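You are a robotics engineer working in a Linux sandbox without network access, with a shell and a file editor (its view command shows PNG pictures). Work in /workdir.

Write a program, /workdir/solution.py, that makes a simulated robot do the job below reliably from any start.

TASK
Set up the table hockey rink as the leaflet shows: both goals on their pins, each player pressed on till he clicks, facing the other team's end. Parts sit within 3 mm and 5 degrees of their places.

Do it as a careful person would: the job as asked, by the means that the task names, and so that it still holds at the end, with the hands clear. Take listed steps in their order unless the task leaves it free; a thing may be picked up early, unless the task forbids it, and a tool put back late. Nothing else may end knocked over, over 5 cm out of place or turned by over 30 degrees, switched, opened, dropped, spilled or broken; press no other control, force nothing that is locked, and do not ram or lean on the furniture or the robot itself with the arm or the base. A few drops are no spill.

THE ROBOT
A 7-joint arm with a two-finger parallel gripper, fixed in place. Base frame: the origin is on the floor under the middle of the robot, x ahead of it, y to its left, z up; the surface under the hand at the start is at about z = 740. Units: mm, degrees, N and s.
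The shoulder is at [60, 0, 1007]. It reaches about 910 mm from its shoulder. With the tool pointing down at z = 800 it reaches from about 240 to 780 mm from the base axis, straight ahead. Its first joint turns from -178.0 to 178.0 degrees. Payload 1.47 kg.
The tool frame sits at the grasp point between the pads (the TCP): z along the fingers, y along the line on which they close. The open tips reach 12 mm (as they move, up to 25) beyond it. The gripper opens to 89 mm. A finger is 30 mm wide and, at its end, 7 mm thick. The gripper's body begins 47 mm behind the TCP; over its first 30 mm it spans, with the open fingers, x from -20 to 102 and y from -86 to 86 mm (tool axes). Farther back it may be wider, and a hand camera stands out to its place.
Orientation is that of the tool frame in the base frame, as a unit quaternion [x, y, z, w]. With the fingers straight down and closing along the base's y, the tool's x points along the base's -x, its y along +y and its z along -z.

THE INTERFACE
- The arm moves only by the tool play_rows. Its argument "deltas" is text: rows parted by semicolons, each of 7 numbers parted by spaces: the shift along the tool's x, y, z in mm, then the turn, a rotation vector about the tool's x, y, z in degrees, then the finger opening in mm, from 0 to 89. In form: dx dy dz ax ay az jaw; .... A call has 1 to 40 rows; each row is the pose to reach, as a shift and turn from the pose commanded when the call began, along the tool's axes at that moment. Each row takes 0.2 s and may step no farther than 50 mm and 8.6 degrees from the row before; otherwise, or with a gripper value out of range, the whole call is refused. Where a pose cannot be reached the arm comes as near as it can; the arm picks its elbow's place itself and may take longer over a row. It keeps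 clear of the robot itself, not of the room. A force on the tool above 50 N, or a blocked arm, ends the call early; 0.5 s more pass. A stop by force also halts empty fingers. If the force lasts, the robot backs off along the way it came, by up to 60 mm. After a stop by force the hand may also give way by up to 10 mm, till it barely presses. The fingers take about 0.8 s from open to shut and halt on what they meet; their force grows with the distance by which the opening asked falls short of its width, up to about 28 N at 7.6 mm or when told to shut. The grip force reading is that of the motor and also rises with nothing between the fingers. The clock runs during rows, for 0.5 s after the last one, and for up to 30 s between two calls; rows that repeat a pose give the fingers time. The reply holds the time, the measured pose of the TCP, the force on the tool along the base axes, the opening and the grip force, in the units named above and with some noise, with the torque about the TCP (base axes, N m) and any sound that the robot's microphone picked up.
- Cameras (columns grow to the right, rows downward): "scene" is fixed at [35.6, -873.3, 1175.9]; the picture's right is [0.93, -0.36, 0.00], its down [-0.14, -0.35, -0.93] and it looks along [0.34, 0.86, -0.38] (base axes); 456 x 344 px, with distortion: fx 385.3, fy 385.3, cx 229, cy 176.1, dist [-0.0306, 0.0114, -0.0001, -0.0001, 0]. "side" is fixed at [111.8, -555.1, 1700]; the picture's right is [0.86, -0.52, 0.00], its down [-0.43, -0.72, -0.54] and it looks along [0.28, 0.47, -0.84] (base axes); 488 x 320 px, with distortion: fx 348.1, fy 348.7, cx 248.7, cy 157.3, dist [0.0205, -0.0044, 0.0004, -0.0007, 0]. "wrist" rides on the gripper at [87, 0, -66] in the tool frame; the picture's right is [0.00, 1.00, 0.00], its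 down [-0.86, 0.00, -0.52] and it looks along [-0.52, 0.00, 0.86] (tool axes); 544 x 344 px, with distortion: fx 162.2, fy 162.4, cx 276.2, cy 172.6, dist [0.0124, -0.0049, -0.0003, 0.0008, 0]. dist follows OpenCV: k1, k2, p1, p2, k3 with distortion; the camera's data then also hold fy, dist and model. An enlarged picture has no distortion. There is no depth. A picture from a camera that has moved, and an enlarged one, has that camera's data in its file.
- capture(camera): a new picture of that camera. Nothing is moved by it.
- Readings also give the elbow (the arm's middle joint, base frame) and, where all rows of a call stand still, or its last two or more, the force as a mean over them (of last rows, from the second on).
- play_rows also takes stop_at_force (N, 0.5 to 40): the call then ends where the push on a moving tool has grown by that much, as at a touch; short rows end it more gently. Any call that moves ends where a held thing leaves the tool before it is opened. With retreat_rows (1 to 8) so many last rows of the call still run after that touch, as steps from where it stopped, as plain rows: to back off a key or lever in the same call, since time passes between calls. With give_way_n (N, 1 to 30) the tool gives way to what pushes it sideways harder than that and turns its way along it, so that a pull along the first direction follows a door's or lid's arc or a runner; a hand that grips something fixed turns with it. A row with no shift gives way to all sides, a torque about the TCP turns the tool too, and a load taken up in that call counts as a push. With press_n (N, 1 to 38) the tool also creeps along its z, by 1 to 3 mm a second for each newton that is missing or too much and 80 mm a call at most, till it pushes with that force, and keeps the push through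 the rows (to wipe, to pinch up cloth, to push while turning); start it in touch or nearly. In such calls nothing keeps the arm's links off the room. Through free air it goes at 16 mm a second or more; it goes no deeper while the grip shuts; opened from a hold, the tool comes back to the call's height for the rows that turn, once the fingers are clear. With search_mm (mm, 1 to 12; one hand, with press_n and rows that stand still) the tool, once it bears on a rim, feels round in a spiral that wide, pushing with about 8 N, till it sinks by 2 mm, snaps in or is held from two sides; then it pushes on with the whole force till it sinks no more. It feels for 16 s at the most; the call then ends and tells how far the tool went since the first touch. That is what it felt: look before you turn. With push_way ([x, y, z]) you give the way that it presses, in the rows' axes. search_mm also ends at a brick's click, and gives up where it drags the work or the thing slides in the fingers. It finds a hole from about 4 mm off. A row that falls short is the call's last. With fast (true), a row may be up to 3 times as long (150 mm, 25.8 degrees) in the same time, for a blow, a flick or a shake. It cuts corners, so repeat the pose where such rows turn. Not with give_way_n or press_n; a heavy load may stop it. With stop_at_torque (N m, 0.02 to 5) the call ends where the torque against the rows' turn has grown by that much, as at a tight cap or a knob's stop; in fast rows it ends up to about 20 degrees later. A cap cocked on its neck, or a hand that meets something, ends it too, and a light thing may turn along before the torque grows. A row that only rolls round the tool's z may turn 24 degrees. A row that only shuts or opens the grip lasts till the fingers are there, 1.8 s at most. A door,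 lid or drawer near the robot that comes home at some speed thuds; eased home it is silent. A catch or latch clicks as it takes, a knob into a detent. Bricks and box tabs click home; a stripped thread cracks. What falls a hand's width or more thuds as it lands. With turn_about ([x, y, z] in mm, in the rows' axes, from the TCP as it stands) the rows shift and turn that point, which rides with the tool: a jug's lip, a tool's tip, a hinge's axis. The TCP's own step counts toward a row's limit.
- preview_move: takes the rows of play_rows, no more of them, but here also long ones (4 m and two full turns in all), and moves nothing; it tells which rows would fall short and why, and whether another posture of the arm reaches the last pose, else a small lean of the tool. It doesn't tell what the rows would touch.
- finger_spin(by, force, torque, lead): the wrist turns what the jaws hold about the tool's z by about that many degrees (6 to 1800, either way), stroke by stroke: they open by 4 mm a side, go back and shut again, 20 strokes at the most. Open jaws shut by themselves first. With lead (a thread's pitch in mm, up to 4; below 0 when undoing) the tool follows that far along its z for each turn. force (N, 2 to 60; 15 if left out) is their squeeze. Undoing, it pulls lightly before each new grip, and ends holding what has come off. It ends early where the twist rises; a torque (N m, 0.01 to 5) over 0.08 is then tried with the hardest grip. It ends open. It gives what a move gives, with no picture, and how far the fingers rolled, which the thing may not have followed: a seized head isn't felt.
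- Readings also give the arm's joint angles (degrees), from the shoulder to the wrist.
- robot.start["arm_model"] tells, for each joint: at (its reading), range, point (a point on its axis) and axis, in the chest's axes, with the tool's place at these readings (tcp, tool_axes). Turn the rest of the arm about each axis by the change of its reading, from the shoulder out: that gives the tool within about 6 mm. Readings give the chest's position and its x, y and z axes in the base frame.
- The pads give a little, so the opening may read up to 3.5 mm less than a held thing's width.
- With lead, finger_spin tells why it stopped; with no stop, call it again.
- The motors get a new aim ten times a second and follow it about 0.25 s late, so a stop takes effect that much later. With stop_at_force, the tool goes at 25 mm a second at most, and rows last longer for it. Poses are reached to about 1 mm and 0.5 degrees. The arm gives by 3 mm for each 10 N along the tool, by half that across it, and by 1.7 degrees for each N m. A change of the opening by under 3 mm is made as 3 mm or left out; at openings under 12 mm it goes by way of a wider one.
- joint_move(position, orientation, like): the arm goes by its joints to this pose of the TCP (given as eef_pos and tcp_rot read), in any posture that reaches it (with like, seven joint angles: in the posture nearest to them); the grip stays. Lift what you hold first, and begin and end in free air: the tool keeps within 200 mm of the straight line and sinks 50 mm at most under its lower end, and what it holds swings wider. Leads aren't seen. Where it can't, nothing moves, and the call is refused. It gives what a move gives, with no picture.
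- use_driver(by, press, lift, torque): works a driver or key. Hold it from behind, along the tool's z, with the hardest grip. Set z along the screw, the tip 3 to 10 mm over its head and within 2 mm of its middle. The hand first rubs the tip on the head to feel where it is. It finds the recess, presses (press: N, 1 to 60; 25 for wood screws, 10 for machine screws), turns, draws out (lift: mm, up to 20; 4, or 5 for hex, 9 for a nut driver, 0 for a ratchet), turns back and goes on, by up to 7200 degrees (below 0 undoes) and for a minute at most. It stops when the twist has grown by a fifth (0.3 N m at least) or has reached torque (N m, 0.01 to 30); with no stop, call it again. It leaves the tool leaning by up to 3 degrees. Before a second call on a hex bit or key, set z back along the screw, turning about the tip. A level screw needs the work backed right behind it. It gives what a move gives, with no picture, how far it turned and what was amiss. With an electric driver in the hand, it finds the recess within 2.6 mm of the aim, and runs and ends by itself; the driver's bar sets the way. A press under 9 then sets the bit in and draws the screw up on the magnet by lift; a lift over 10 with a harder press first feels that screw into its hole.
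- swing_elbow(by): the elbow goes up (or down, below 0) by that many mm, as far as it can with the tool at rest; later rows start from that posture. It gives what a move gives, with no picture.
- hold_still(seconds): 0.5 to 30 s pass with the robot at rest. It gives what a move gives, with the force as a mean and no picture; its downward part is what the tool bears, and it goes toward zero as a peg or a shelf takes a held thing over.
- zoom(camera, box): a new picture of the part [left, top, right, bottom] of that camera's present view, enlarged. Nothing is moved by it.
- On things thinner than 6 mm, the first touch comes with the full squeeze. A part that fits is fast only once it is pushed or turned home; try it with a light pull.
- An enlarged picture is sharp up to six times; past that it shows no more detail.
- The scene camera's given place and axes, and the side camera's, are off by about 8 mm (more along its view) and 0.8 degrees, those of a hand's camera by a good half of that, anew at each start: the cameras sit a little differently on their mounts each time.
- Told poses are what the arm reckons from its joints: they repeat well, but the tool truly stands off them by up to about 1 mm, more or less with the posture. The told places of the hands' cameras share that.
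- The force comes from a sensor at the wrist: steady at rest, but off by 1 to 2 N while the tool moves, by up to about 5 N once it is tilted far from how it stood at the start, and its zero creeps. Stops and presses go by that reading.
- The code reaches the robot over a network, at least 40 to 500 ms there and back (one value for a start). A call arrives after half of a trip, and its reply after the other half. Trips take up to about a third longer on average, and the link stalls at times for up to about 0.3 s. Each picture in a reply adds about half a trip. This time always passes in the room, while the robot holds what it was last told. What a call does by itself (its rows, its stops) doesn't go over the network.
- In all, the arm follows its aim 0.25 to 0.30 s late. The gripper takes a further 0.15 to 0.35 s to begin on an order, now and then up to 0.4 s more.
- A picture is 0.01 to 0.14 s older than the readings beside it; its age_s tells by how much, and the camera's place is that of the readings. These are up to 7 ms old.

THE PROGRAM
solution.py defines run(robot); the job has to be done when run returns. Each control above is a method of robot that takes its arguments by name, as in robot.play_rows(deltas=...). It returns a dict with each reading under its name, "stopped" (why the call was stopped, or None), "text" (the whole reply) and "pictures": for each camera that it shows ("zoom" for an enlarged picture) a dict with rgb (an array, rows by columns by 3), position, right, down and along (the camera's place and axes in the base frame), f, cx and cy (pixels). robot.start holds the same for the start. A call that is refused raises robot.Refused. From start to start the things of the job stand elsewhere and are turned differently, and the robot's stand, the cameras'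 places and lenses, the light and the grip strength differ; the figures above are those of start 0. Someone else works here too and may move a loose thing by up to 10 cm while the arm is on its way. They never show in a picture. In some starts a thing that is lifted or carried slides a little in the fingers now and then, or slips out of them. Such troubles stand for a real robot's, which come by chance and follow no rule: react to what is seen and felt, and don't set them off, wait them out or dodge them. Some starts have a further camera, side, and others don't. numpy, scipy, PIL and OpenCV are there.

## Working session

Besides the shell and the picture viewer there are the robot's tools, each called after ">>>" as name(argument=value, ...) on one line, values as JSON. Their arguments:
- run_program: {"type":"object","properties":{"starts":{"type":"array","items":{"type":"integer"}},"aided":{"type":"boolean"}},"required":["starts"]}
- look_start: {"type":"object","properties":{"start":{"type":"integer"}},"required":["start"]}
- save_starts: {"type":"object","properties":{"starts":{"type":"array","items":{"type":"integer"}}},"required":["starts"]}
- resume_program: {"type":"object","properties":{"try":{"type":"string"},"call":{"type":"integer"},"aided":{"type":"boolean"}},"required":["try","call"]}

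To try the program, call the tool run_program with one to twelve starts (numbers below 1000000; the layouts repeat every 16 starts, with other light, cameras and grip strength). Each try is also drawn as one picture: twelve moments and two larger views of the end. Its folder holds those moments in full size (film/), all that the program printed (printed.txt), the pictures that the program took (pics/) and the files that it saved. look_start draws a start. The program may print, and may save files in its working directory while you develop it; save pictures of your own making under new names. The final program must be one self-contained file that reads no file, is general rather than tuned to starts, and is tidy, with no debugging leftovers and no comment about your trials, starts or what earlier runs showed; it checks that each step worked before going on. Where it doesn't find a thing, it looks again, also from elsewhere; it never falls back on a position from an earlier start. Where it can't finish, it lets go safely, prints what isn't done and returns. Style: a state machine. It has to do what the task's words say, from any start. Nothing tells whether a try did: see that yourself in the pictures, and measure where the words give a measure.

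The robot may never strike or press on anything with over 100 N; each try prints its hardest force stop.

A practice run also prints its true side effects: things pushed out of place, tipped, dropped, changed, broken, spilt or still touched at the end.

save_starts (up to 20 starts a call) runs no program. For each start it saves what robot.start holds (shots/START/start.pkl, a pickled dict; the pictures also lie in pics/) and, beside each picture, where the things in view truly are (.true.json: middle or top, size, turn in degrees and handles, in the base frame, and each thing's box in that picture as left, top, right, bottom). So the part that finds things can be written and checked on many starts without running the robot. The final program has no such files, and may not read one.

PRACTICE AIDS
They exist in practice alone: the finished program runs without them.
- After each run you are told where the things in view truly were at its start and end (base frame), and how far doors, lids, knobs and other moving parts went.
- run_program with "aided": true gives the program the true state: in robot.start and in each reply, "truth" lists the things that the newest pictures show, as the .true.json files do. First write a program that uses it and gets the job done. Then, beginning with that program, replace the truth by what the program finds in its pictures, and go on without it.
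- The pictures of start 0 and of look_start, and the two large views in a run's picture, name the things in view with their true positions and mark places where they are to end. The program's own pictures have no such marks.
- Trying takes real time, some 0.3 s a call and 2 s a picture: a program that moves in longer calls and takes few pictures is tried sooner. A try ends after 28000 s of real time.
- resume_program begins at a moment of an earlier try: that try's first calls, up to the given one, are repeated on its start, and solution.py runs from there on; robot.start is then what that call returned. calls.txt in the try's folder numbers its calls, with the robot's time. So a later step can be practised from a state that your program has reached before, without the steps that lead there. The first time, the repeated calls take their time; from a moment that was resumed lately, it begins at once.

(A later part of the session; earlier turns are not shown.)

```bash
cd /workdir && cat src/30_view.py src/35_search.py src/40_arm.py
```

```text
# ---------------------------------------------------------------- pictures

class View:
    """An undistorted picture of the hand camera, with a map of how well each pixel fits each colour."""

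    def __init__(self, picture, mount, balance=1.0):
        self.told = camera_pose(picture)
        self.pose = self.told @ mount
        self.focal = float(picture["f"])
        self.centre = np.array([picture["cx"], picture["cy"]], float)
        self.rgb = cv2.GaussianBlur((picture["rgb"] * np.float32(balance)).astype(np.float32), (0, 0), 0.8)
        self.size = np.array(self.rgb.shape[1::-1])
        self.free = np.ones(self.rgb.shape[:2], np.float32)
        self.maps = colour_maps(self.rgb)

    def cover(self, corners, margin=0.0):
        """Mask of the pixels that a convex solid, grown by the margin, covers."""
        seen = apply(inverse(self.pose), corners)
        front, back = seen[seen[:, 2] > 5], seen[seen[:, 2] <= 5]
        mask = np.zeros(self.free.shape, np.uint8)
        if len(front):
            a, b = np.repeat(front, len(back), 0), np.tile(back, (len(front), 1))
            cut = a + (b - a) * (a[:, 2:] - 5) / (a[:, 2:] - b[:, 2:])
            outline = cv2.convexHull(np.clip(self.pixels(np.r_[front, cut]), -3e4, 3e4).round().astype(np.int32))
            cv2.fillConvexPoly(mask, outline, 1)
            cv2.polylines(mask, [outline], True, 1, int(min(2 * margin * self.focal / front[:, 2].mean(), 99)) + 1)
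        return mask > 0

    def blank(self, corners, margin=0.0):
        self.free[self.cover(corners, margin)] = 0

    def fork(self):
        """The same view, to blank other things in."""
        other = copy.copy(self)
        other.free = self.free.copy()
        return other

    def steepness(self, point):
        return 90 - angle_between(self.pose[:3, 3] - point, EZ)

    def pixels(self, in_camera):
        return self.centre + self.focal * in_camera[..., :2] / np.maximum(in_camera[..., 2:], 1e-3)

    def project(self, points):
        return self.pixels(apply(inverse(self.pose), points))

    def on_level(self, pixels, z):
        """The points at height z that these pixels show."""
        flat = (np.asarray(pixels, float) - self.centre) / self.focal
        rays = np.concatenate([flat, np.ones(flat.shape[:-1] + (1,))], -1) @ self.pose[:3, :3].T
        return self.pose[:3, 3] + rays * ((z - self.pose[2, 3]) / rays[..., 2:])

    def sample(self, image, pixels):
        pixels = np.clip(pixels, -9, 9999).astype(np.float32)
        return cv2.remap(image, pixels[..., 0], pixels[..., 1], cv2.INTER_LINEAR)


def camera_pose(picture):
    pose = shift(picture["position"])
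    axes = np.column_stack([picture["right"], picture["down"], picture["along"]])
    pose[:3, :3] = Rotation.from_matrix(axes).as_matrix()
    return pose


def colour_maps(rgb):
    r, g, b = np.moveaxis(rgb, -1, 0)
    most, least = rgb.max(-1), rgb.min(-1)
    light = max(float(np.percentile(most, 60)), 60.0)
    maps = np.zeros((BACKGROUND + 1,) + r.shape, np.float32)
    maps[RED] = ramp((r - np.maximum(g, b)) / (r + 25), 0.33, 0.55)
    maps[BLUE] = ramp((b - np.maximum(r, g)) / (b + 25), 0.25, 0.42)
    maps[BLACK] = ramp(most / light, 0.6, 0.3) * ramp((most - least) / light, 0.2, 0.08)
    maps[WHITE] = ramp(least / light, 0.45, 0.85) * ramp(least / (most + 1), 0.55, 0.75)
    maps[STICK] = ramp((g - b) / light, 0.25, 0.6) * ramp((r - g) / (r + 25), 0.36, 0.26)
    maps[CREASE] = ramp((g - r) / (g + 25), 0.07, 0.2) * ramp((b - g) / (b + 25), 0.36, 0.26) * ramp(b - g, 0, 10)
    maps[NET] = maps[WHITE]
    return maps


@dataclass
class Edges:
    """Outline points of a model and the lines in a picture on which they were found."""
    view: View
    points: np.ndarray
    normals: np.ndarray
    targets: np.ndarray
    weights: np.ndarray
    mm_per_pixel: np.ndarray
    colours: np.ndarray

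    def misses(self, in_camera):
        pixels = self.view.pixels(apply(in_camera, self.points))
        return ((pixels * self.normals).sum(1) - self.targets) * self.mm_per_pixel


def find_edges(view, model, pose, reach):
    """Searches up to reach mm across the model's outline for the change of colour that belongs there."""
    in_camera = inverse(view.pose) @ pose
    points, outward, inner, outer = model.edges(in_camera)
    seen = apply(in_camera, points)
    pixels = view.pixels(seen)
    keep = np.all((pixels > 3) & (pixels < view.size - 4), axis=1)
    keep[keep] = view.free[pixels[keep, 1].astype(int), pixels[keep, 0].astype(int)] > 0
    if keep.sum() < 8:
        return None
    points, outward, inner, outer, seen, pixels = (v[keep] for v in (points, outward, inner, outer, seen, pixels))
    along = view.pixels(apply(in_camera, points + 0.1 * np.cross(outward, points - inverse(in_camera)[:3, 3])
                              / seen[:, 2:])) - pixels
    normals = np.column_stack([along[:, 1], -along[:, 0]]) / np.linalg.norm(along, axis=1, keepdims=True)
    across = ((view.pixels(apply(in_camera, points + 0.1 * outward)) - pixels) * normals).sum(1)
    normals *= np.sign(across)[:, None]
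    mm_per_pixel = 0.1 / np.abs(across)
    step = float(np.clip(0.15 / np.median(mm_per_pixel), 0.5, 1.5))
    span, gap = int(np.ceil(max(reach / np.median(mm_per_pixel), 1.5) / step)), 3
    offsets = step * np.arange(-span - gap, span + gap + 1)
    line = pixels[:, None] + offsets[None, :, None] * normals[:, None]
    rise = np.zeros(line.shape[:2], np.float32)
    for colour in np.unique(np.r_[inner, outer]):
        rise += view.sample(view.maps[colour], line) * ((outer == colour) * 1.0 - (inner == colour))[:, None]
    fitting = np.clip(rise[:, 2 * gap:] - rise[:, :-2 * gap], 0, 1)
    fitting *= view.sample(view.free, line).min(1, keepdims=True) > 0.5 if reach < 1 else 1
    profile = view.sample(view.rgb, line)
    slope = np.linalg.norm(profile[:, 2:] - profile[:, :-2], axis=2)
    score = (fitting + 0.03) * np.sqrt(slope[:, gap - 1:1 - gap])
    score *= np.exp(-0.5 * (offsets[gap:-gap] / (span * step)) ** 2)
    rows, best = np.arange(len(points)), score.argmax(1)
    around = best[:, None] + gap - 1 + np.arange(-2, 3)
    peak = slope[rows[:, None], around]
    bump = np.maximum(peak - 0.5 * peak.max(1, keepdims=True), 0) + 1e-6
    found = (bump * offsets[around + 1]).sum(1) / bump.sum(1)
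    weights = ramp(fitting[rows, best], -0.05, 0.5) * ramp(peak.max(1), 3, 14)
    return Edges(view, points, normals, (pixels * normals).sum(1) + found, weights, mm_per_pixel, inner)


def soften(misses, weights, scale):
    """Weights under which least squares pays little heed to stray edges."""
    return np.sqrt(weights) / (1 + (misses / scale) ** 2)


def solve_step(residuals, count):
    """One Gauss-Newton step from zero."""
    base = residuals(np.zeros(count))
    jacobian = np.column_stack([(residuals(1e-3 * e) - base) / 1e-3 for e in np.eye(count)])
    return np.linalg.lstsq(jacobian, -base, rcond=None)[0]


def moved(pose, steps, pivot):
    """The pose shifted and turned (base axes) about a point of the thing."""
    centre = apply(pose, pivot)
    return shift(centre) @ from_steps(steps) @ shift(-centre) @ pose


def fit_pose(model, pose, views, reaches, prior):
    """Lays the model's outline on the pictures; prior(pose) gives further residuals.

    Returns the pose and the share of the outline that was found where the pose has it."""
    support = 0.0
    for reach in reaches:
        found = [e for e in (find_edges(view, model, pose, reach) for view in views) if e]
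        if not found:
            return pose, 0.0

        def misses(candidate):
            return np.concatenate([e.misses(inverse(e.view.pose) @ candidate) for e in found])

        weights = np.concatenate([e.weights for e in found])
        grain = np.median(np.concatenate([e.mm_per_pixel for e in found]))
        for scale in (1.0, 0.6, 0.4):
            soft = soften(misses(pose), weights, scale * max(reach, 2 * grain))

            def residuals(steps):
                candidate = moved(pose, steps, model.middle)
                return np.r_[soft * misses(candidate), prior(candidate), 0.02 * steps]

            pose = moved(pose, solve_step(residuals, 6), model.middle)
        support = float(np.mean(weights * (np.abs(misses(pose)) < max(0.4, grain))))
    return pose, support


# ---------------------------------------------------------------- finding parts

class Window:
    """The surroundings of a point in a view, resampled to a grain in mm, to try shapes against."""

    def __init__(self, view, point, radius, grain):
        self.view, self.point = view, np.asarray(point, float)
        self.radius, self.half = int(np.ceil(radius / grain)), int(50 / grain)
        self.anchor = view.project(self.point)
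        spread = np.linalg.norm(view.project(self.point + np.eye(3)) - self.anchor, axis=1)
        self.scale = 1 / (grain * spread.max())
        half = self.half + self.radius
        warp = np.c_[self.scale * np.eye(2), half - self.scale * self.anchor]

        def cut(image, blur=0.0):
            image = cv2.GaussianBlur(image, (0, 0), max(0.4, blur / grain) / self.scale)
            return cv2.warpAffine(image, warp, (2 * half + 1, 2 * half + 1))

        white = cut(view.maps[WHITE], 2.0)
        net = ramp(white, 0.03, 0.25) * (1 - 0.4 * ramp(white, 0.85, 1.0))
        merits = {colour: 2 * cut(view.maps[colour]) - 1 for colour in (RED, BLUE, BLACK, WHITE)}
        merits.update({STICK: 2 * cut(view.maps[STICK]) - 0.7, NET: 0.6 * (2 * net - 1)})
        self.free = cut(view.free)
        self.merits = {colour: (merit * self.free).astype(np.float32) for colour, merit in merits.items()}

    def paint(self, shape, pose):
        in_camera = inverse(self.view.pose) @ pose
        flat = (self.view.pixels(apply(in_camera, shape.corners)) - self.anchor) * self.scale + self.half
        solids = np.split((np.clip(flat, -999, 999) * 8).astype(np.int32), shape.first_corner[1:])
        labels = np.full((2 * self.half + 1,) * 2, BACKGROUND, np.uint8)
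        for index in np.argsort(-np.linalg.norm(apply(in_camera, shape.centres), axis=1)):
            cv2.fillConvexPoly(labels, cv2.convexHull(solids[index]), int(shape.colours[index]), shift=3)
        return labels

    def match(self, shape, pose):
        """The best overlap of the shape with its colours, and the pixel where it lies."""
        labels = self.paint(shape, pose)
        colours = [colour for colour in self.merits if colour in shape.colours]
        template = np.stack([labels == colour for colour in colours], -1).astype(np.float32)
        merit = np.stack([self.merits[colour] for colour in colours], -1)
        _, best, _, place = cv2.minMaxLoc(cv2.matchTemplate(merit, template, cv2.TM_CCORR))
        return best, self.anchor + (np.array(place) - self.radius) / self.scale


def resting_pose(shape, attitude, point, level):
    """The shape in this attitude on the level, its middle over the point."""
    middle, lowest = apply(attitude, shape.middle), apply(attitude, shape.corners)[:, 2].min()
    return shift(point[0] - middle[0], point[1] - middle[1], level - lowest) @ attitude


def is_upright(pose, within=10.0):
    return angle_between(pose[:3, 2], EZ) < within


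def resting_prior(shape, level, upright):
    def prior(pose):
        if upright:
            return np.r_[3 * (pose[2, 3] - level), 100 * pose[:2, 2]]
        return np.r_[0.7 * (apply(pose, shape.corners)[:, 2].min() - level + 0.7), 0, 0]
    return prior


@dataclass(eq=False)
class Part:
    kind: Kind
    pose: np.ndarray
    support: float = 0.0
    overlap: float = 0.0

    @property
    def middle(self):
        return apply(self.pose, self.kind.shape.middle)

    @property
    def merit(self):
        return max(self.overlap, 1.0) * (0.2 + self.support) ** 2

    @property
    def trusted(self):
        return self.support > 0.4 and self.overlap > 80


def recognise(view, kinds, point, level, radius, finalists=5):
    """The part of one of these kinds that best explains the picture within radius of the point."""
    window = Window(view, np.r_[point[:2], level + 15], radius, 1.5)
    guesses = []
    for kind in kinds:
        for attitude in kind.attitudes:
            tries = []
            for yaw in range(0, 360, 15):
                pose = resting_pose(kind.shape, turn(EZ, yaw) @ attitude, point, level)
                overlap, pixel = window.match(kind.shape, pose)
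                tries.append((overlap, kind, shift(view.on_level(pixel, level + 15) - window.point) @ pose))
            guesses.append(max(tries, key=lambda guess: guess[0]))
    guesses.sort(key=lambda guess: -guess[0])
    return max((refine(view, kind, pose, level) for _, kind, pose in guesses[:finalists]), key=lambda part: part.merit)


def refine(view, kind, pose, level, reaches=(4, 3, 2, 2, 1.2, 0.8)):
    prior = resting_prior(kind.shape, level, is_upright(pose))
    pose, support = fit_pose(kind.shape, pose, [view], reaches, prior)
    overlap, _ = Window(view, apply(pose, kind.shape.middle), 1, 0.6).match(kind.shape, pose)
    return Part(kind, pose, support, overlap * 0.6 ** 2)


def is_gone(view, part):
    """Whether the picture plainly lacks the part's colour where it should show."""
    window = Window(view, part.middle, 0, 1.0)
    coloured = window.paint(part.kind.shape, part.pose) == part.kind.colour
    seen = window.free[coloured].sum()
    return seen > 0.6 * coloured.sum() and window.merits[part.kind.colour][coloured].sum() < -0.65 * seen
# ---------------------------------------------------------------- the arm

SHOULDER = np.array([60.0, 0.0, 1007.0])
WIDE_OPEN = 89.0


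class Setback(Exception):
    """A step did not work."""


def bearing(point):
    return heading(np.asarray(point)[:2] - SHOULDER[:2])


def span(point):
    return float(np.linalg.norm(np.asarray(point)[:2] - SHOULDER[:2]))


def around_base(angle, distance, z):
    return np.r_[SHOULDER[:2] + distance * turn(EZ, angle)[:2, 0], z]


def pointing_down(yaw, lean=0.0):
    """Tool orientation with the camera on the side yaw; a lean swings the fingers toward that side."""
    return turn(EZ, yaw) @ turn(EX, 180) @ turn(EY, lean)


def yaw_of(tool):
    """Yaw of the upright tool orientation that is nearest to this one."""
    return np.degrees(np.arctan2(tool[1, 0] + tool[0, 1], tool[0, 0] - tool[1, 1]))


def twist_of(tool):
    """How far the camera side is turned away from pointing outward; the last joint turns against it."""
    return wrap(yaw_of(tool) - bearing(tool[:3, 3]))


def blend(start, end, fractions, sweep):
    """Tool poses between two, turning the way that keeps the last joint within its range.

    The way is straight or, with sweep, goes round the base."""
    ends = np.array([(*p[:3, 3], bearing(p[:3, 3]), span(p[:3, 3]), bearing(p[:3, 3]) + twist_of(p))
                     for p in (start, end)])
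    first, last = (turn(EZ, -yaw) @ at(pose, 0) for yaw, pose in zip(ends[:, 5], (start, end)))
    lean = to_steps(inverse(first) @ last)[3:]
    poses = []
    for t in fractions:
        x, y, z, angle, distance, yaw = (1 - t) * ends[0] + t * ends[1]
        poses.append(at(turn(EZ, yaw) @ first @ turn(t * lean), around_base(angle, distance, z) if sweep else (x, y, z)))
    return poses


def subdivide(poses, step, angle, sweep=False):
    """The path through the poses, after the first, in steps of at most so many mm and degrees."""
    path = []
    for start, end in zip(poses, poses[1:]):
        probes = blend(start, end, np.linspace(0, 1, 5), sweep)
        gaps = np.array([np.linalg.norm(to_steps(inverse(a) @ b).reshape(2, 3), axis=1)
                         for a, b in zip(probes, probes[1:])])
        count = max(1, int(np.ceil(len(gaps) * (gaps / (step, angle)).max())))
        path += blend(start, end, np.arange(1, count + 1) / count, sweep)
    return path


def tip_length(opening):
    """How far the finger tips reach beyond the TCP; they swing on an arc."""
    return np.sqrt(54.7 ** 2 - (opening / 2 - 9.5) ** 2) - 30


def gripper_boxes(opening):
    """Finger tips, fingers, knuckles, body, camera and flange as (low, high) corners in the tool frame."""
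    tip, half = tip_length(opening), opening / 2
    return np.array([((-15, -half - 7, tip - 17), (15, half + 7, tip)),
                     ((-15, -half - 15, tip - 45), (15, half + 15, tip - 17)),
                     ((-18, -half - 30, -47), (18, half + 30, tip - 45)),
                     ((-20, -half - 42, -77), (20, half + 42, -47)),
                     ((-38, -55, -160), (38, 55, -72)),
                     ((20, -20, -100), (104, 20, -47)),
                     ((-45, -45, -290), (45, 45, -160))])


def corners_of(box):
    return np.array(list(itertools.product(*np.transpose(box))))


class Chain:
    """The arm's joints: tells beforehand which poses it reaches, elbow up, and where its links then are."""

    ELBOW, WRIST, MOVING = 3, 5, [0, 1, 3, 4, 5, 6]

    def __init__(self, start, tool):
        model = start["arm_model"]
        self.zero, self.tool = np.array(model["at"]), tool
        self.points = np.array(model["point"]) + start["chest position"]
        self.axes = np.array([unit(axis) for axis in model["axis"]])
        self.low, self.high = np.array(model["range"]).T + [[5], [-5]]
        self.low[[1, self.ELBOW, self.WRIST]] = -45, 38, 6
        self.high[self.ELBOW] += 2

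    def forward(self, angles):
        frame = np.tile(np.eye(4), (len(angles), 1, 1))
        step, points, axes = frame.copy(), [], []
        for point, axis, change in zip(self.points, self.axes, np.radians(angles - self.zero).T):
            points.append(frame[:, :3, :3] @ point + frame[:, :3, 3])
            axes.append(frame[:, :3, :3] @ axis)
            step[:, :3, :3] = Rotation.from_rotvec(np.outer(change, axis)).as_matrix()
            step[:, :3, 3] = point - step[:, :3, :3] @ point
            frame = frame @ step
        return frame @ self.tool, np.stack(points, 1), np.stack(axes, 1)

    def solve(self, poses):
        """For each pose the joint angles, whether they reach it, and the places of the joints."""
        poses, lever = np.array(poses), 200.0
        angles = np.array([(bearing(p[:3, 3]), 20, 0, 100, 0, 70, -twist_of(p)) for p in poses])
        for _ in range(24):
            angles = np.clip(angles, self.low, self.high)
            tools, points, axes = self.forward(angles)
            tilt = Rotation.from_matrix(poses[:, :3, :3] @ tools[:, :3, :3].transpose(0, 2, 1)).as_rotvec()
            errors = np.c_[poses[:, :3, 3] - tools[:, :3, 3], lever * tilt]
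            rates = np.concatenate([np.cross(axes, tools[:, None, :3, 3] - points), lever * axes], 2)[:, self.MOVING]
            change = np.linalg.solve(rates @ rates.transpose(0, 2, 1) + 60 * np.eye(6), rates @ errors[..., None])[..., 0]
            angles[:, self.MOVING] += np.degrees(change / np.maximum(1, np.abs(change).max(1, keepdims=True) / 0.4))
        return angles, np.linalg.norm(errors, axis=1) < 1.0, points


class Arm:
    """Moves the tool to poses in the base frame and keeps the last readings."""

    def __init__(self, robot):
        self.robot = robot
        self.opening, self.clicks = WIDE_OPEN, 0
        self.note(robot.start)
        self.chain = Chain(robot.start, self.pose)

    def note(self, reply):
        self.pose = shift(reply["eef_pos"])
        self.pose[:3, :3] = Rotation.from_quat(reply["tcp_rot"]).as_matrix()
        self.angles, self.elbow = np.array(reply["joint angles"]), reply["elbow"]
        self.width, self.stopped = reply["width"], reply["stopped"]
        self.force = np.array(reply.get("mean force", reply["wrist_force"]), float)
        self.clicks += any(sound in str(reply.get("heard")) for sound in ("snap", "click"))

    def rows(self, origin, path):
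        return ";".join(" ".join(f"{v:.3f}" for v in (*to_steps(inverse(origin) @ pose), self.opening))
                        for pose in path)

    def play(self, path, **options):
        """Follows the path and comes to rest; tells whether it got through."""
        path = path + path[-1:] * 2
        origin = self.pose
        while path:
            count = next((k for k, pose in enumerate(path[:40])
                          if np.linalg.norm(to_steps(inverse(origin) @ pose)[3:]) > 150), min(len(path), 40))
            self.note(self.robot.play_rows(deltas=self.rows(origin, path[:count]), **options))
            origin, path = path[count - 1], path[count:]
            if self.stopped or not self.is_at(origin, 20):
                return False
        return True

    def is_at(self, pose, within):
        error = to_steps(inverse(self.pose) @ pose)
        return np.linalg.norm(error[:3]) < within and np.linalg.norm(error[3:]) < max(within / 2, 1.0)

    def move(self, *poses, step=30.0, sweep=False, within=2.5):
        if not self.play(subdivide([self.pose, *poses], step, 7.5, sweep)):
            raise Setback("the arm did not get through")
        for _ in range(2):
            if not self.is_at(poses[-1], within):
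                self.play(subdivide([self.pose, poses[-1]], 10, 7.5))
        if not self.is_at(poses[-1], 4):
            raise Setback("the arm fell short")

    def feel(self, pose, force, step):
        """Goes toward the pose; tells whether it touched something on the way."""
        self.play(subdivide([self.pose, pose], step, 3), stop_at_force=force)
        return bool(self.stopped)

    def nudge(self, offset):
        self.play([shift(offset) @ self.pose])

    def grip(self, opening):
        self.opening = opening
        self.play([self.pose] * 2)

    def jump(self, pose):
        """Goes to the pose by the joints, into the elbow-up posture."""
        self.note(self.robot.joint_move(position=pose[:3, 3].tolist(),
                                        orientation=Rotation.from_matrix(pose[:3, :3]).as_quat().tolist(),
                                        like=self.chain.solve([pose])[0][0].tolist()))

    def raise_elbow(self):
        if self.chain.solve([self.pose])[2][0, Chain.ELBOW, 2] - self.elbow[2] > 25:
            self.note(self.robot.swing_elbow(by=250))
```

```bash
cd /workdir && cat src/45_eye.py src/50_world.py src/60_plan.py
```

```text
# ---------------------------------------------------------------- the hand camera

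class Eye:
    """Takes pictures with the hand camera and learns how that camera really sits on its mount."""

    def __init__(self, robot, arm):
        self.robot, self.arm = robot, arm
        picture = robot.start["pictures"]["wrist"]
        self.told = inverse(arm.pose) @ camera_pose(picture)
        self.focal, self.centre = picture["f"], np.array([picture["cx"], picture["cy"]])
        self.size = np.array(picture["rgb"].shape[1::-1], float)
        self.mount, self.balance = np.eye(4), np.ones(3)

    @property
    def in_tool(self):
        return self.told @ self.mount

    def look(self, point=None, extent=None):
        """The whole view, or so many mm around a point; what the gripper hides is blanked."""
        corner, size = np.zeros(2), self.size
        if point is not None:
            seen = apply(inverse(self.arm.pose @ self.in_tool), point)
            depth = max(seen[2], 10.0)
            size = self.size * np.clip(self.focal * extent * np.linalg.norm(seen) / depth ** 2 / self.size[1], 1 / 6, 1)
            corner = np.clip(self.centre + self.focal * seen[:2] / depth - size / 2, 0, self.size - size)
        reply = self.robot.zoom(camera="wrist", box=np.r_[corner, corner + size].round(2).tolist())
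        view = View(reply["pictures"]["zoom"], self.mount, self.balance)
        boxes = gripper_boxes(np.clip(self.arm.width, 0, WIDE_OPEN))
        for box, side in itertools.product(boxes[:3], (1, -1)):
            finger = corners_of(box)
            finger[:, 1] = side * np.maximum(finger[:, 1], self.arm.width / 2)
            view.blank(apply(self.arm.pose, finger))
        for box in boxes[3:5]:
            view.blank(apply(self.arm.pose, corners_of(box)))
        return view

    def calibrate(self, views, rink, reaches):
        """Fits the camera's mount and the rink's pose together to views of the markings; returns that pose."""
        for reach in reaches:
            found = [edges for edges in (find_edges(view, MARKINGS, rink, reach) for view in views) if edges]
            if not found:
                break
            weights = np.concatenate([edges.weights for edges in found])

            def changed(steps):
                return self.mount @ from_steps(steps[:6]), moved(rink, np.r_[steps[6:9], 0, 0, steps[9]], np.zeros(3))

            def misses(mount, pose):
                return np.concatenate([edges.misses(inverse(edges.view.told @ mount) @ pose) for edges in found])

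            def residuals(steps):
                mount, pose = changed(steps)
                return np.r_[soft * misses(mount, pose), to_steps(mount) * (0.3, 0.3, 0.3, 2, 2, 2), 0.02 * steps]

            for scale in (1.0, 0.6, 0.4):
                soft = soften(misses(self.mount, rink), weights, scale * max(reach, 1.5))
                self.mount, rink = changed(solve_step(residuals, 10))
            for view in views:
                view.pose = view.told @ self.mount
        return rink

    def balance_on(self, views, rink):
        """Takes the colour cast from the ice, which is neutral."""
        spots = apply(rink, np.stack(np.meshgrid(np.arange(-130, 131, 13), np.arange(-110, 111, 11), 0), -1)[:, :, 0])
        colours = np.vstack([view.sample(view.rgb, view.project(spots)).reshape(-1, 3) for view in views])
        colours = colours[(colours.min(1) > 70) & (colours.max(1) < 240)]
        if len(colours) > 50:
            self.balance = self.balance / np.clip(np.median(colours / colours.mean(1, keepdims=True), 0), 0.85, 1.15)


# ---------------------------------------------------------------- finding the rink and the leaflet

def flat_prior(pose, firmness):
    """Keeps a fit level and at the height of this pose, and holds it there with the given firmness."""
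    return lambda other: to_steps(inverse(pose) @ other) * (firmness, firmness, 30, 100, 100, 3 * firmness)


def team_ends(view, rink):
    """Above zero if the handles and the discs have the colours that this pose of the rink asks for."""
    spots = [(team, corners.mean(0) + (np.sign(corners[0, 0]) * 12, 0, 3)) for team, corners in HANDLES]
    spots += [(team, (side * x, side * y, 0)) for side, team in SIDES for x, y in RED_PINS]
    redness = cv2.GaussianBlur((view.maps[RED] - view.maps[BLUE]) * view.free, (0, 0), 2)
    values = view.sample(redness, view.project(apply(rink, [[point for _, point in spots]])))[0]
    return float(values @ [1 if team == RED else -1 for team, _ in spots])


def search_rink(view, level):
    """The pose of the rink that fits the picture best, and its support."""
    cell, half = 6.0, 56
    grid = np.stack(np.meshgrid(np.arange(-450, 1250, cell), np.arange(-1100, 1100, cell), level), -1)[:, :, 0]
    pixels = view.project(grid)
    free = view.sample(view.free, pixels)
    merit = np.dstack([(2 * view.sample(view.maps[WHITE], pixels) - 1) * free,
                       view.sample(view.maps[CREASE], pixels) * free])
    local = np.abs(np.stack(np.meshgrid(*[cell * np.arange(-half, half + 1)] * 2), -1))
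    crease = np.linalg.norm(local - (177.5, 0), axis=2) < 37
    inside, near = (np.all(local < RINK_HALF + extra, axis=2) for extra in (0, 40))
    template = np.dstack([1.0 * (inside & ~crease) - 1.0 * (near & ~inside), 12.0 * crease]).astype(np.float32)
    guesses = []
    for yaw in range(0, 180, 3):
        turned = cv2.warpAffine(template, cv2.getRotationMatrix2D((half, half), -yaw, 1), template.shape[:2])
        _, score, _, (column, row) = cv2.minMaxLoc(cv2.matchTemplate(merit, turned, cv2.TM_CCORR))
        guesses.append((score, shift(grid[row + half, column + half]) @ turn(EZ, yaw)))
    fits = [fit_pose(MARKINGS, guess @ turn(EZ, flip), [view], (20, 14, 9, 5, 3), flat_prior(guess @ turn(EZ, flip), 0))
            for _, guess in sorted(guesses, key=lambda guess: -guess[0])[:4] for flip in (0, 180)]
    rink, support = max(fits, key=lambda fit: fit[1])
    return (rink if team_ends(view, rink) > 0 else rink @ turn(EZ, 180)), support


def leaflet_pose(behind, offset, distance, yaw):
    """Frame at the middle of the leaflet's lower edge, x along that edge and y up the sheet."""
    return behind @ shift(offset, distance, -ICE_HEIGHT) @ turn(EZ, yaw) @ turn(EX, 90 - LEAFLET_LEAN)


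def search_leaflet(view, behind):
    """The leaflet's pose and how clearly its outline stands out; behind is the rink's frame with y away."""
    half = LEAFLET_WIDTH / 2

    def outline(inset):
        return np.vstack([np.linspace((-half + 10, inset, 0), (half - 10, inset, 0), 30)]
                         + [np.linspace((x, 10, 0), (x, 170, 0), 15) for x in (inset - half, half - inset)])

    r, g, b = np.moveaxis(view.rgb, -1, 0)
    paleness = cv2.dilate(b / (r + 15) * ramp(g, 30, 90), np.ones((2, 2)))
    slides = np.arange(-300, 301, 4.0)
    best = (0.0, None)
    for distance, yaw in itertools.product(range(150, 331, 4), range(-16, 17, 2)):
        pose = leaflet_pose(behind, 0, distance, yaw)
        inner, outer = (view.project(apply(pose, outline(inset) + slides[:, None, None] * EX)) for inset in (5, -6))
        rise = (view.sample(paleness, inner) - view.sample(paleness, outer)) * view.sample(view.free, outer)
        scores = np.clip(rise / 0.15, -0.5, 1).mean(1)
        if scores.max() > best[0]:
            best = (float(scores.max()), pose @ shift(slides[scores.argmax()], 0, 0))
    return best[1], best[0]
# ---------------------------------------------------------------- what is known of the table

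@dataclass(eq=False)
class Place:
    """Where a part belongs, in the rink's frame."""
    kind: Kind
    pose: np.ndarray
    step: int
    done: bool = False
    tries: int = 0

    def __str__(self):
        return f"{self.kind.name} at ({self.pose[0, 3]:.0f}, {self.pose[1, 3]:.0f}) on the rink"


@dataclass(eq=False)
class Load:
    """A part in the fingers, with its pose in the tool frame."""
    kind: Kind
    pose: np.ndarray


def sheet(pose, width):
    return apply(pose, np.vstack([segment((-width / 2, y, 0), (width / 2, y, 0), 20)
                                  for y in np.linspace(0, LEAFLET_LENGTH, 16)]))


def distance_to_boxes(points, boxes):
    gaps = np.maximum(np.maximum(boxes[:, 0] - points[:, None], points[:, None] - boxes[:, 1]), 0)
    return np.sqrt((gaps ** 2).sum(2).min(initial=1e4))


class World:
    COLUMN = np.vstack([np.c_[disc(*SHOULDER[:2], 75, 16), np.full(16, z)] for z in range(740, 1100, 30)])
    LINK_RADIUS = 55.0

    def __init__(self, chain):
        self.chain = chain
        self.rink = self.leaflet = None
        self.loose, self.unclear = [], []
        self.places = [Place(kind, pose, number) for number, step in enumerate(leaflet_steps()) for kind, pose in step]

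    @property
    def ice(self):
        return self.rink[2, 3]

    @property
    def table(self):
        return self.ice - ICE_HEIGHT

    @property
    def behind(self):
        """The rink's frame, turned so that y points away from the robot."""
        return self.rink @ turn(EZ, 0 if apply(inverse(self.rink), SHOULDER)[1] < 0 else 180)

    @property
    def seated(self):
        return [Part(place.kind, self.rink @ place.pose) for place in self.places if place.done]

    def level(self, points):
        """Height of the surface under the points."""
        on_ice = np.all(np.abs(apply(inverse(self.rink), points)[..., :2]) < RINK_HALF, axis=-1)
        return np.where(on_ice, self.ice, self.table)

    def obstacles(self, without=None):
        leaflet = (sheet(leaflet_pose(self.behind, 0, 165, 0), 800) if self.leaflet is None
                   else sheet(self.leaflet, LEAFLET_WIDTH + 20))
        parts = [apply(part.pose, part.kind.filling) for part in self.loose + self.seated if part is not without]
        return np.vstack([apply(self.rink, RINK_OBSTACLES), leaflet, *parts])

    def clearance(self, poses, opening, without=None, load=None):
        """How far the arm and its load stay from everything at each tool pose; below zero if it is out of reach."""
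        _, reached, joints = self.chain.solve(poses)
        cloud, boxes = self.obstacles(without), gripper_boxes(opening)
        links = np.linspace(joints[:, Chain.WRIST], joints[:, Chain.ELBOW], 5)
        gaps = np.minimum(cKDTree(cloud).query(links)[0], links[..., 2] - self.ice - BOARD_HEIGHT).min(0) - self.LINK_RADIUS
        gaps[~reached] = -1
        cloud, corners = np.r_[cloud, self.COLUMN], np.vstack([corners_of(box) for box in boxes[1:]])
        for index in np.flatnonzero(gaps > 0):
            near, outer = apply(inverse(poses[index]), cloud), apply(poses[index], corners)
            near = near[(np.abs(near[:, :2]).max(1) < 145) & (near[:, 2] < 110)]
            gaps[index] = min(gaps[index], distance_to_boxes(near, boxes), (outer[:, 2] - self.level(outer)).min())
            if load:
                gaps[index] = min(gaps[index], distance_to_boxes(apply(inverse(load.pose), near), load.kind.shape.box[None]))
        return gaps

    def blank_parts(self, view, without=None, margin=2.0):
        for part in self.loose + self.seated:
            if part is not without:
                view.blank(apply(part.pose, part.kind.shape.corners), margin)
        return view

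    def blank_around(self, view, point, without=None):
        """A copy of the view without the things that could be taken for a part at this point, or hide it."""
        view = self.blank_parts(view.fork(), without)
        if self.level(point) == self.table:
            view.blank(apply(self.rink, corners_of([(*-RINK_HALF, -ICE_HEIGHT), (*RINK_HALF, BOARD_HEIGHT)])))
            for _, corners in HANDLES:
                view.blank(apply(self.rink, corners), 1.0)
        return view

    def blobs(self, view):
        """Red and blue patches that nothing known accounts for, as (colour, point, mask), largest first."""
        view = self.blank_parts(view.fork(), margin=6.0)
        for _, corners in HANDLES:
            view.blank(apply(self.rink, corners), 4.0)
        for colour, outline in MARKINGS.patches:
            if colour in (RED, BLUE):
                view.blank(apply(self.rink, np.c_[outline, np.zeros(len(outline))]), 3.0)
        if self.leaflet is not None:
            view.blank(apply(self.leaflet, corners_of([(-LEAFLET_WIDTH / 2, 0, 0), (LEAFLET_WIDTH / 2, LEAFLET_LENGTH, 0)])))
        found = []
        for colour in (RED, BLUE):
            strong = (view.maps[colour] * view.free > 0.5).astype(np.uint8)
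            count, labels = cv2.connectedComponents(cv2.dilate(strong, np.ones((5, 5))))
            for label in range(1, count):
                pixels = np.argwhere((labels == label) & (strong > 0))[:, ::-1]
                point = view.on_level(pixels.mean(0), self.ice + 14)
                point = view.on_level(pixels.mean(0), self.level(point) + 14)
                depth = apply(inverse(view.pose), point)[2]
                area = len(pixels) * depth ** 3 / view.focal ** 2 / np.linalg.norm(point - view.pose[:3, 3])
                if 50 < area < 3000 and 110 < span(point) < 1000 and view.steepness(point) > 25:
                    found.append((area, colour, point, labels == label))
        return [blob[1:] for blob in sorted(found, key=lambda blob: -blob[0])]
# ---------------------------------------------------------------- planning

SEAT, RIGHT, SHIFT = "seat", "stand up", "bring nearer"
TIP_GAP, APPROACH, LIFT, LEAST_GAP = 2.5, 55.0, 40.0, 1.0


@dataclass(eq=False)
class Grasp:
    """A way to take a part: to seat it, to stand it up on the ice, or only to lay it on the ice."""
    purpose: str
    tool: np.ndarray
    opening: float
    load: Load
    cost: float

    @property
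    def approach(self):
        return self.tool @ shift(0, 0, -APPROACH)

    @property
    def way(self):
        return [self.tool @ shift(0, 0, -back) for back in (0, 15, 32, APPROACH)] + [raised(self.tool, LIFT)]


def crowding(gap):
    return max(0.0, 8.0 - gap) ** 2 / 12


def top_grasps(part):
    opening = WIDE_OPEN if part.kind.is_goal else 42.0
    for side in (0, 180):
        tool = part.pose @ shift(part.kind.crown) @ pointing_down(side)
        tool = at(pointing_down(yaw_of(tool)), tool[:3, 3])
        yield Grasp(SEAT, tool, opening, Load(part.kind, inverse(tool) @ part.pose), side / 180)


def leaning_grasp(part, level, purpose, yaw, lean, skew, cost, waist=None):
    """The grasp with the camera toward yaw; the closing fingers will turn the part by the skew."""
    waist = apply(part.pose, part.kind.waist) if waist is None else waist
    tool, tip = pointing_down(yaw + skew, lean), tip_length(20)
    sine, cosine = np.sin(np.radians(lean)), np.cos(np.radians(lean))
    tool = at(tool, waist - apply(tool, (-8 * sine, 0, tip - 10)))
    tool[2, 3] = max(tool[2, 3] - 4, level + TIP_GAP + tip * cosine + 15 * abs(sine))
    seen = apply(inverse(tool) @ part.pose, part.kind.filling)
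    between = seen[(np.abs(seen[:, 0]) < 19) & (seen[:, 2] < tip + 3), 1]
    tool = tool @ shift(0, (between.min() + between.max()) / 2, 0)
    opening = min(4 * np.ceil((np.ptp(between) + 12) / 4), WIDE_OPEN)
    pose = inverse(tool) @ shift(waist) @ turn(EZ, skew) @ shift(-waist) @ part.pose
    seen = apply(pose, part.kind.filling)
    between = seen[(np.abs(seen[:, 0]) < 15) & (seen[:, 2] < tip), 1]
    load = Load(part.kind, shift(0, -(between.min() + between.max()) / 2, 0) @ pose)
    return Grasp(purpose, tool, opening, load, cost + abs(skew) / 8)


def direct_grasps(part, level):
    """Grasps that bring the part a step on: onto its pins if it stands, else onto its feet."""
    if is_upright(part.pose):
        return list(top_grasps(part))
    up = part.pose[:3, 2]
    yaws = [heading(up)] if abs(up[2]) < 0.7 else [heading(part.pose[:3, 0]) + side for side in (0, 180)]
    return [leaning_grasp(part, level, RIGHT, yaw, lean, skew, cost) for yaw in yaws
            for lean, cost in ((-20, 0), (-28, 0.5), (-10, 0.7)) for skew in (0, -14, 14)]


def shifting_grasps(part, level):
    """Grasps from all sides, for parts that are far, near or hemmed in."""
    lengthwise = part.pose[:3, 1 if is_upright(part.pose) or abs(part.pose[2, 2]) > 0.7 else 2]
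    inward = -turn(EZ, bearing(part.middle))[:3, 0]
    grasps = []
    for quarter, lean, skew in itertools.product(range(4), range(-60, 61, 15), (0, -15, 15, -30, 30)):
        cost = 8 + abs(lean) / 20
        yaw = heading(lengthwise) + 90 * quarter
        if quarter % 2 == 0:
            grasps.append(leaning_grasp(part, level, SHIFT, yaw, lean, skew, cost))
            if part.kind.is_goal:
                nearer = apply(part.pose, part.kind.waist) + 18 * np.sign(lengthwise @ inward) * lengthwise
                grasps.append(leaning_grasp(part, level, SHIFT, yaw, lean, skew, cost + 1, nearer))
        elif abs(skew) < 20:
            grasps.append(leaning_grasp(part, level, SHIFT, yaw, lean, skew / 2, cost + 3 * (not part.kind.is_goal), part.middle))
    return grasps


def usable(world, part, grasps, near=None):
    """The grasps that are in reach and clear of other things, best first; those like the tool pose near come earlier."""
    good = []
    for opening in {grasp.opening for grasp in grasps}:
        group = [grasp for grasp in grasps if grasp.opening == opening]
        gaps = world.clearance([pose for grasp in group for pose in grasp.way], opening, part)
        for grasp, gap in zip(group, gaps.reshape(len(group), -1).min(1)):
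            if gap > LEAST_GAP:
                detour = 0 if near is None else np.linalg.norm(to_steps(inverse(near) @ grasp.tool)[3:])
                good.append((grasp.cost + crowding(gap) + min(detour / 4, 3), grasp))
    return [grasp for _, grasp in sorted(good, key=lambda entry: entry[0])]


def free_spots(world, without, count=14):
    """Points on the ice with much room around them, spread over the rink."""
    grid = np.stack(np.meshgrid(np.arange(-200, 201, 8.0), np.arange(-100, 101, 8.0), 0), -1).reshape(-1, 3)
    spots, cloud = apply(world.rink, grid), world.obstacles(without)
    tall = cloud[cloud[:, 2] > world.ice + BOARD_HEIGHT + 5]
    room = np.minimum(cKDTree(cloud[:, :2]).query(spots[:, :2])[0], cKDTree(tall[:, :2]).query(spots[:, :2])[0] - 15)
    room = np.minimum(room, cKDTree(MARKINGS.points[MARKINGS.colours == BLACK]).query(grid)[0] + 16)
    chosen = []
    while len(chosen) < count and room.max() > 28:
        chosen.append(spots[room.argmax()])
        room[np.linalg.norm(spots - chosen[-1], axis=1) < 40] = 0
    return chosen


def resting_attitude(load, tool, purpose):
    """How the load is to be set down: as it hangs from the tool, or turned toward upright."""
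    attitude = at(tool @ load.pose, 0)
    if purpose == SHIFT:
        return attitude
    up = attitude[:3, 2]
    if up[2] < -0.7:
        return turn(tool[:3, 1], 90) @ attitude
    return turn(unit(np.cross(up, EZ) + 1e-9), angle_between(up, EZ)) @ attitude


def staging_pose(world, load, attitude, opening, without=None):
    """Where on the ice to set the load down so that the next grasp is easy; None if there is no room."""
    poses = [resting_pose(load.kind.shape, turn(EZ, yaw) @ attitude, spot, world.ice)
             for spot in free_spots(world, without) for yaw in range(0, 360, 20)]
    tools = [pose @ inverse(load.pose) for pose in poses]
    ways = [way for tool in tools for way in (tool, raised(tool, 35), tool @ shift(0, 0, -45))]
    gaps = world.clearance(ways, opening, without, load).reshape(-1, 3).min(1) if poses else []
    angles = world.chain.solve(tools)[0] if poses else []
    options = [(crowding(gap - 4) + max(0, abs(q[6]) - 135) / 15 + max(0, 60 - q[3]) / 10 + max(0, 35 - q[5]) / 10
                + span(pose[:3, 3]) / 600, pose) for pose, gap, q in zip(poses, gaps, angles) if gap > 3]
    best = (np.inf, None)
    for cost, pose in sorted(options, key=lambda option: option[0])[:25]:
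        if cost < best[0]:
            following = usable(world, without, direct_grasps(Part(load.kind, pose), world.ice)[::3 - 2 * is_upright(pose)])
            best = min(best, (cost + following[0].cost if following else np.inf, pose), key=lambda option: option[0])
    return best[1]


def seating_works(world, grasp, place, part):
    tool = world.rink @ place.pose @ inverse(grasp.load.pose)
    return world.clearance([raised(tool, up) for up in (0, 25, 50, 80)], grasp.opening, part).min() > LEAST_GAP


def plan_grasp(world, part, place, near=None):
    """The best grasp of the part that can also be carried through; None if there is none."""
    level = float(world.level(part.middle))
    for family in (direct_grasps, shifting_grasps):
        for grasp in usable(world, part, family(part, level), near)[:6]:
            if grasp.purpose == SEAT:
                if seating_works(world, grasp, place, part):
                    return grasp
            elif staging_pose(world, grasp.load, resting_attitude(grasp.load, grasp.tool, grasp.purpose),
                              grasp.opening, part) is not None:
                return grasp
    return None


def route(world, start, end, opening, load=None):
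    """Poses that lead from start to end over everything on the table, as low as is safe."""
    gaps = world.clearance([start, end], opening, load=load)
    need = min(15.0, gaps[gaps > 0].min(initial=15.0) - 0.5)

    def lifted(pose, z):
        options = [at(pose, around_base(bearing(pose[:3, 3]), span(pose[:3, 3]) - back, max(z, pose[2, 3])))
                   for back in (0, 30, -30, 70, -70, 120)]
        return options[int(np.argmax(world.chain.solve(options)[1]))]

    best = (0.0, None)
    for height in (0, 110, 145, 180, 230, 290):
        first, last = (lifted(pose, world.table + height) for pose in (start, end))
        middle = blend(first, last, [0.5], True)[0]
        upright = [at(pointing_down(yaw_of(pose)), around_base(bearing(pose[:3, 3]), np.clip(span(pose[:3, 3]), 330, 500), pose[2, 3]))
                   for pose in (first, middle, last)]
        for between in ([], upright[1:2], upright[::2]):
            way = [first, *between, last, end]
            path = subdivide([start, *way], 20, 10, True)
            gap = world.clearance([pose for pose in path if np.linalg.norm(pose - start) > 8] + [end], opening, load=load).min()
            if gap >= need:
                return way
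            best = max(best, (gap, way), key=lambda option: option[0])
    if best[1] is None:
        raise Setback("there is no free way")
    return best[1]


def viewpoint(world, camera, point, height, twists=(0, 90, -90), backs=range(-200, 400, 25)):
    """A tool pose that shows the point above the fingers, from as steeply as the arm can."""
    options = []
    for twist, back in itertools.product(twists, backs):
        position = around_base(bearing(point), max(span(point) - back, 1), world.table + height)
        yaw = bearing(point) + twist
        ahead = np.degrees(np.arctan2((point - position) @ turn(EZ, yaw)[:3, 0], height))
        tool = pointing_down(yaw, np.clip(ahead + 18, -10, 60))
        options.append((abs(back) + abs(twist), at(tool, position - apply(tool, camera[:3, 3]))))
    return first_free(world, [tool for _, tool in sorted(options, key=lambda option: option[0])])


def first_free(world, tools):
    """The first of the tool poses that is easily reached and well clear of everything."""
    angles = world.chain.solve(tools)[0]
    easy = (world.clearance(tools, WIDE_OPEN) > 30) & (angles[:, 3] > 50) & (angles[:, 1] > -35) & (angles[:, 5] > 15)
    if not easy.any():
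        raise Setback("there is nowhere to look from")
    return tools[int(np.argmax(easy))]
```

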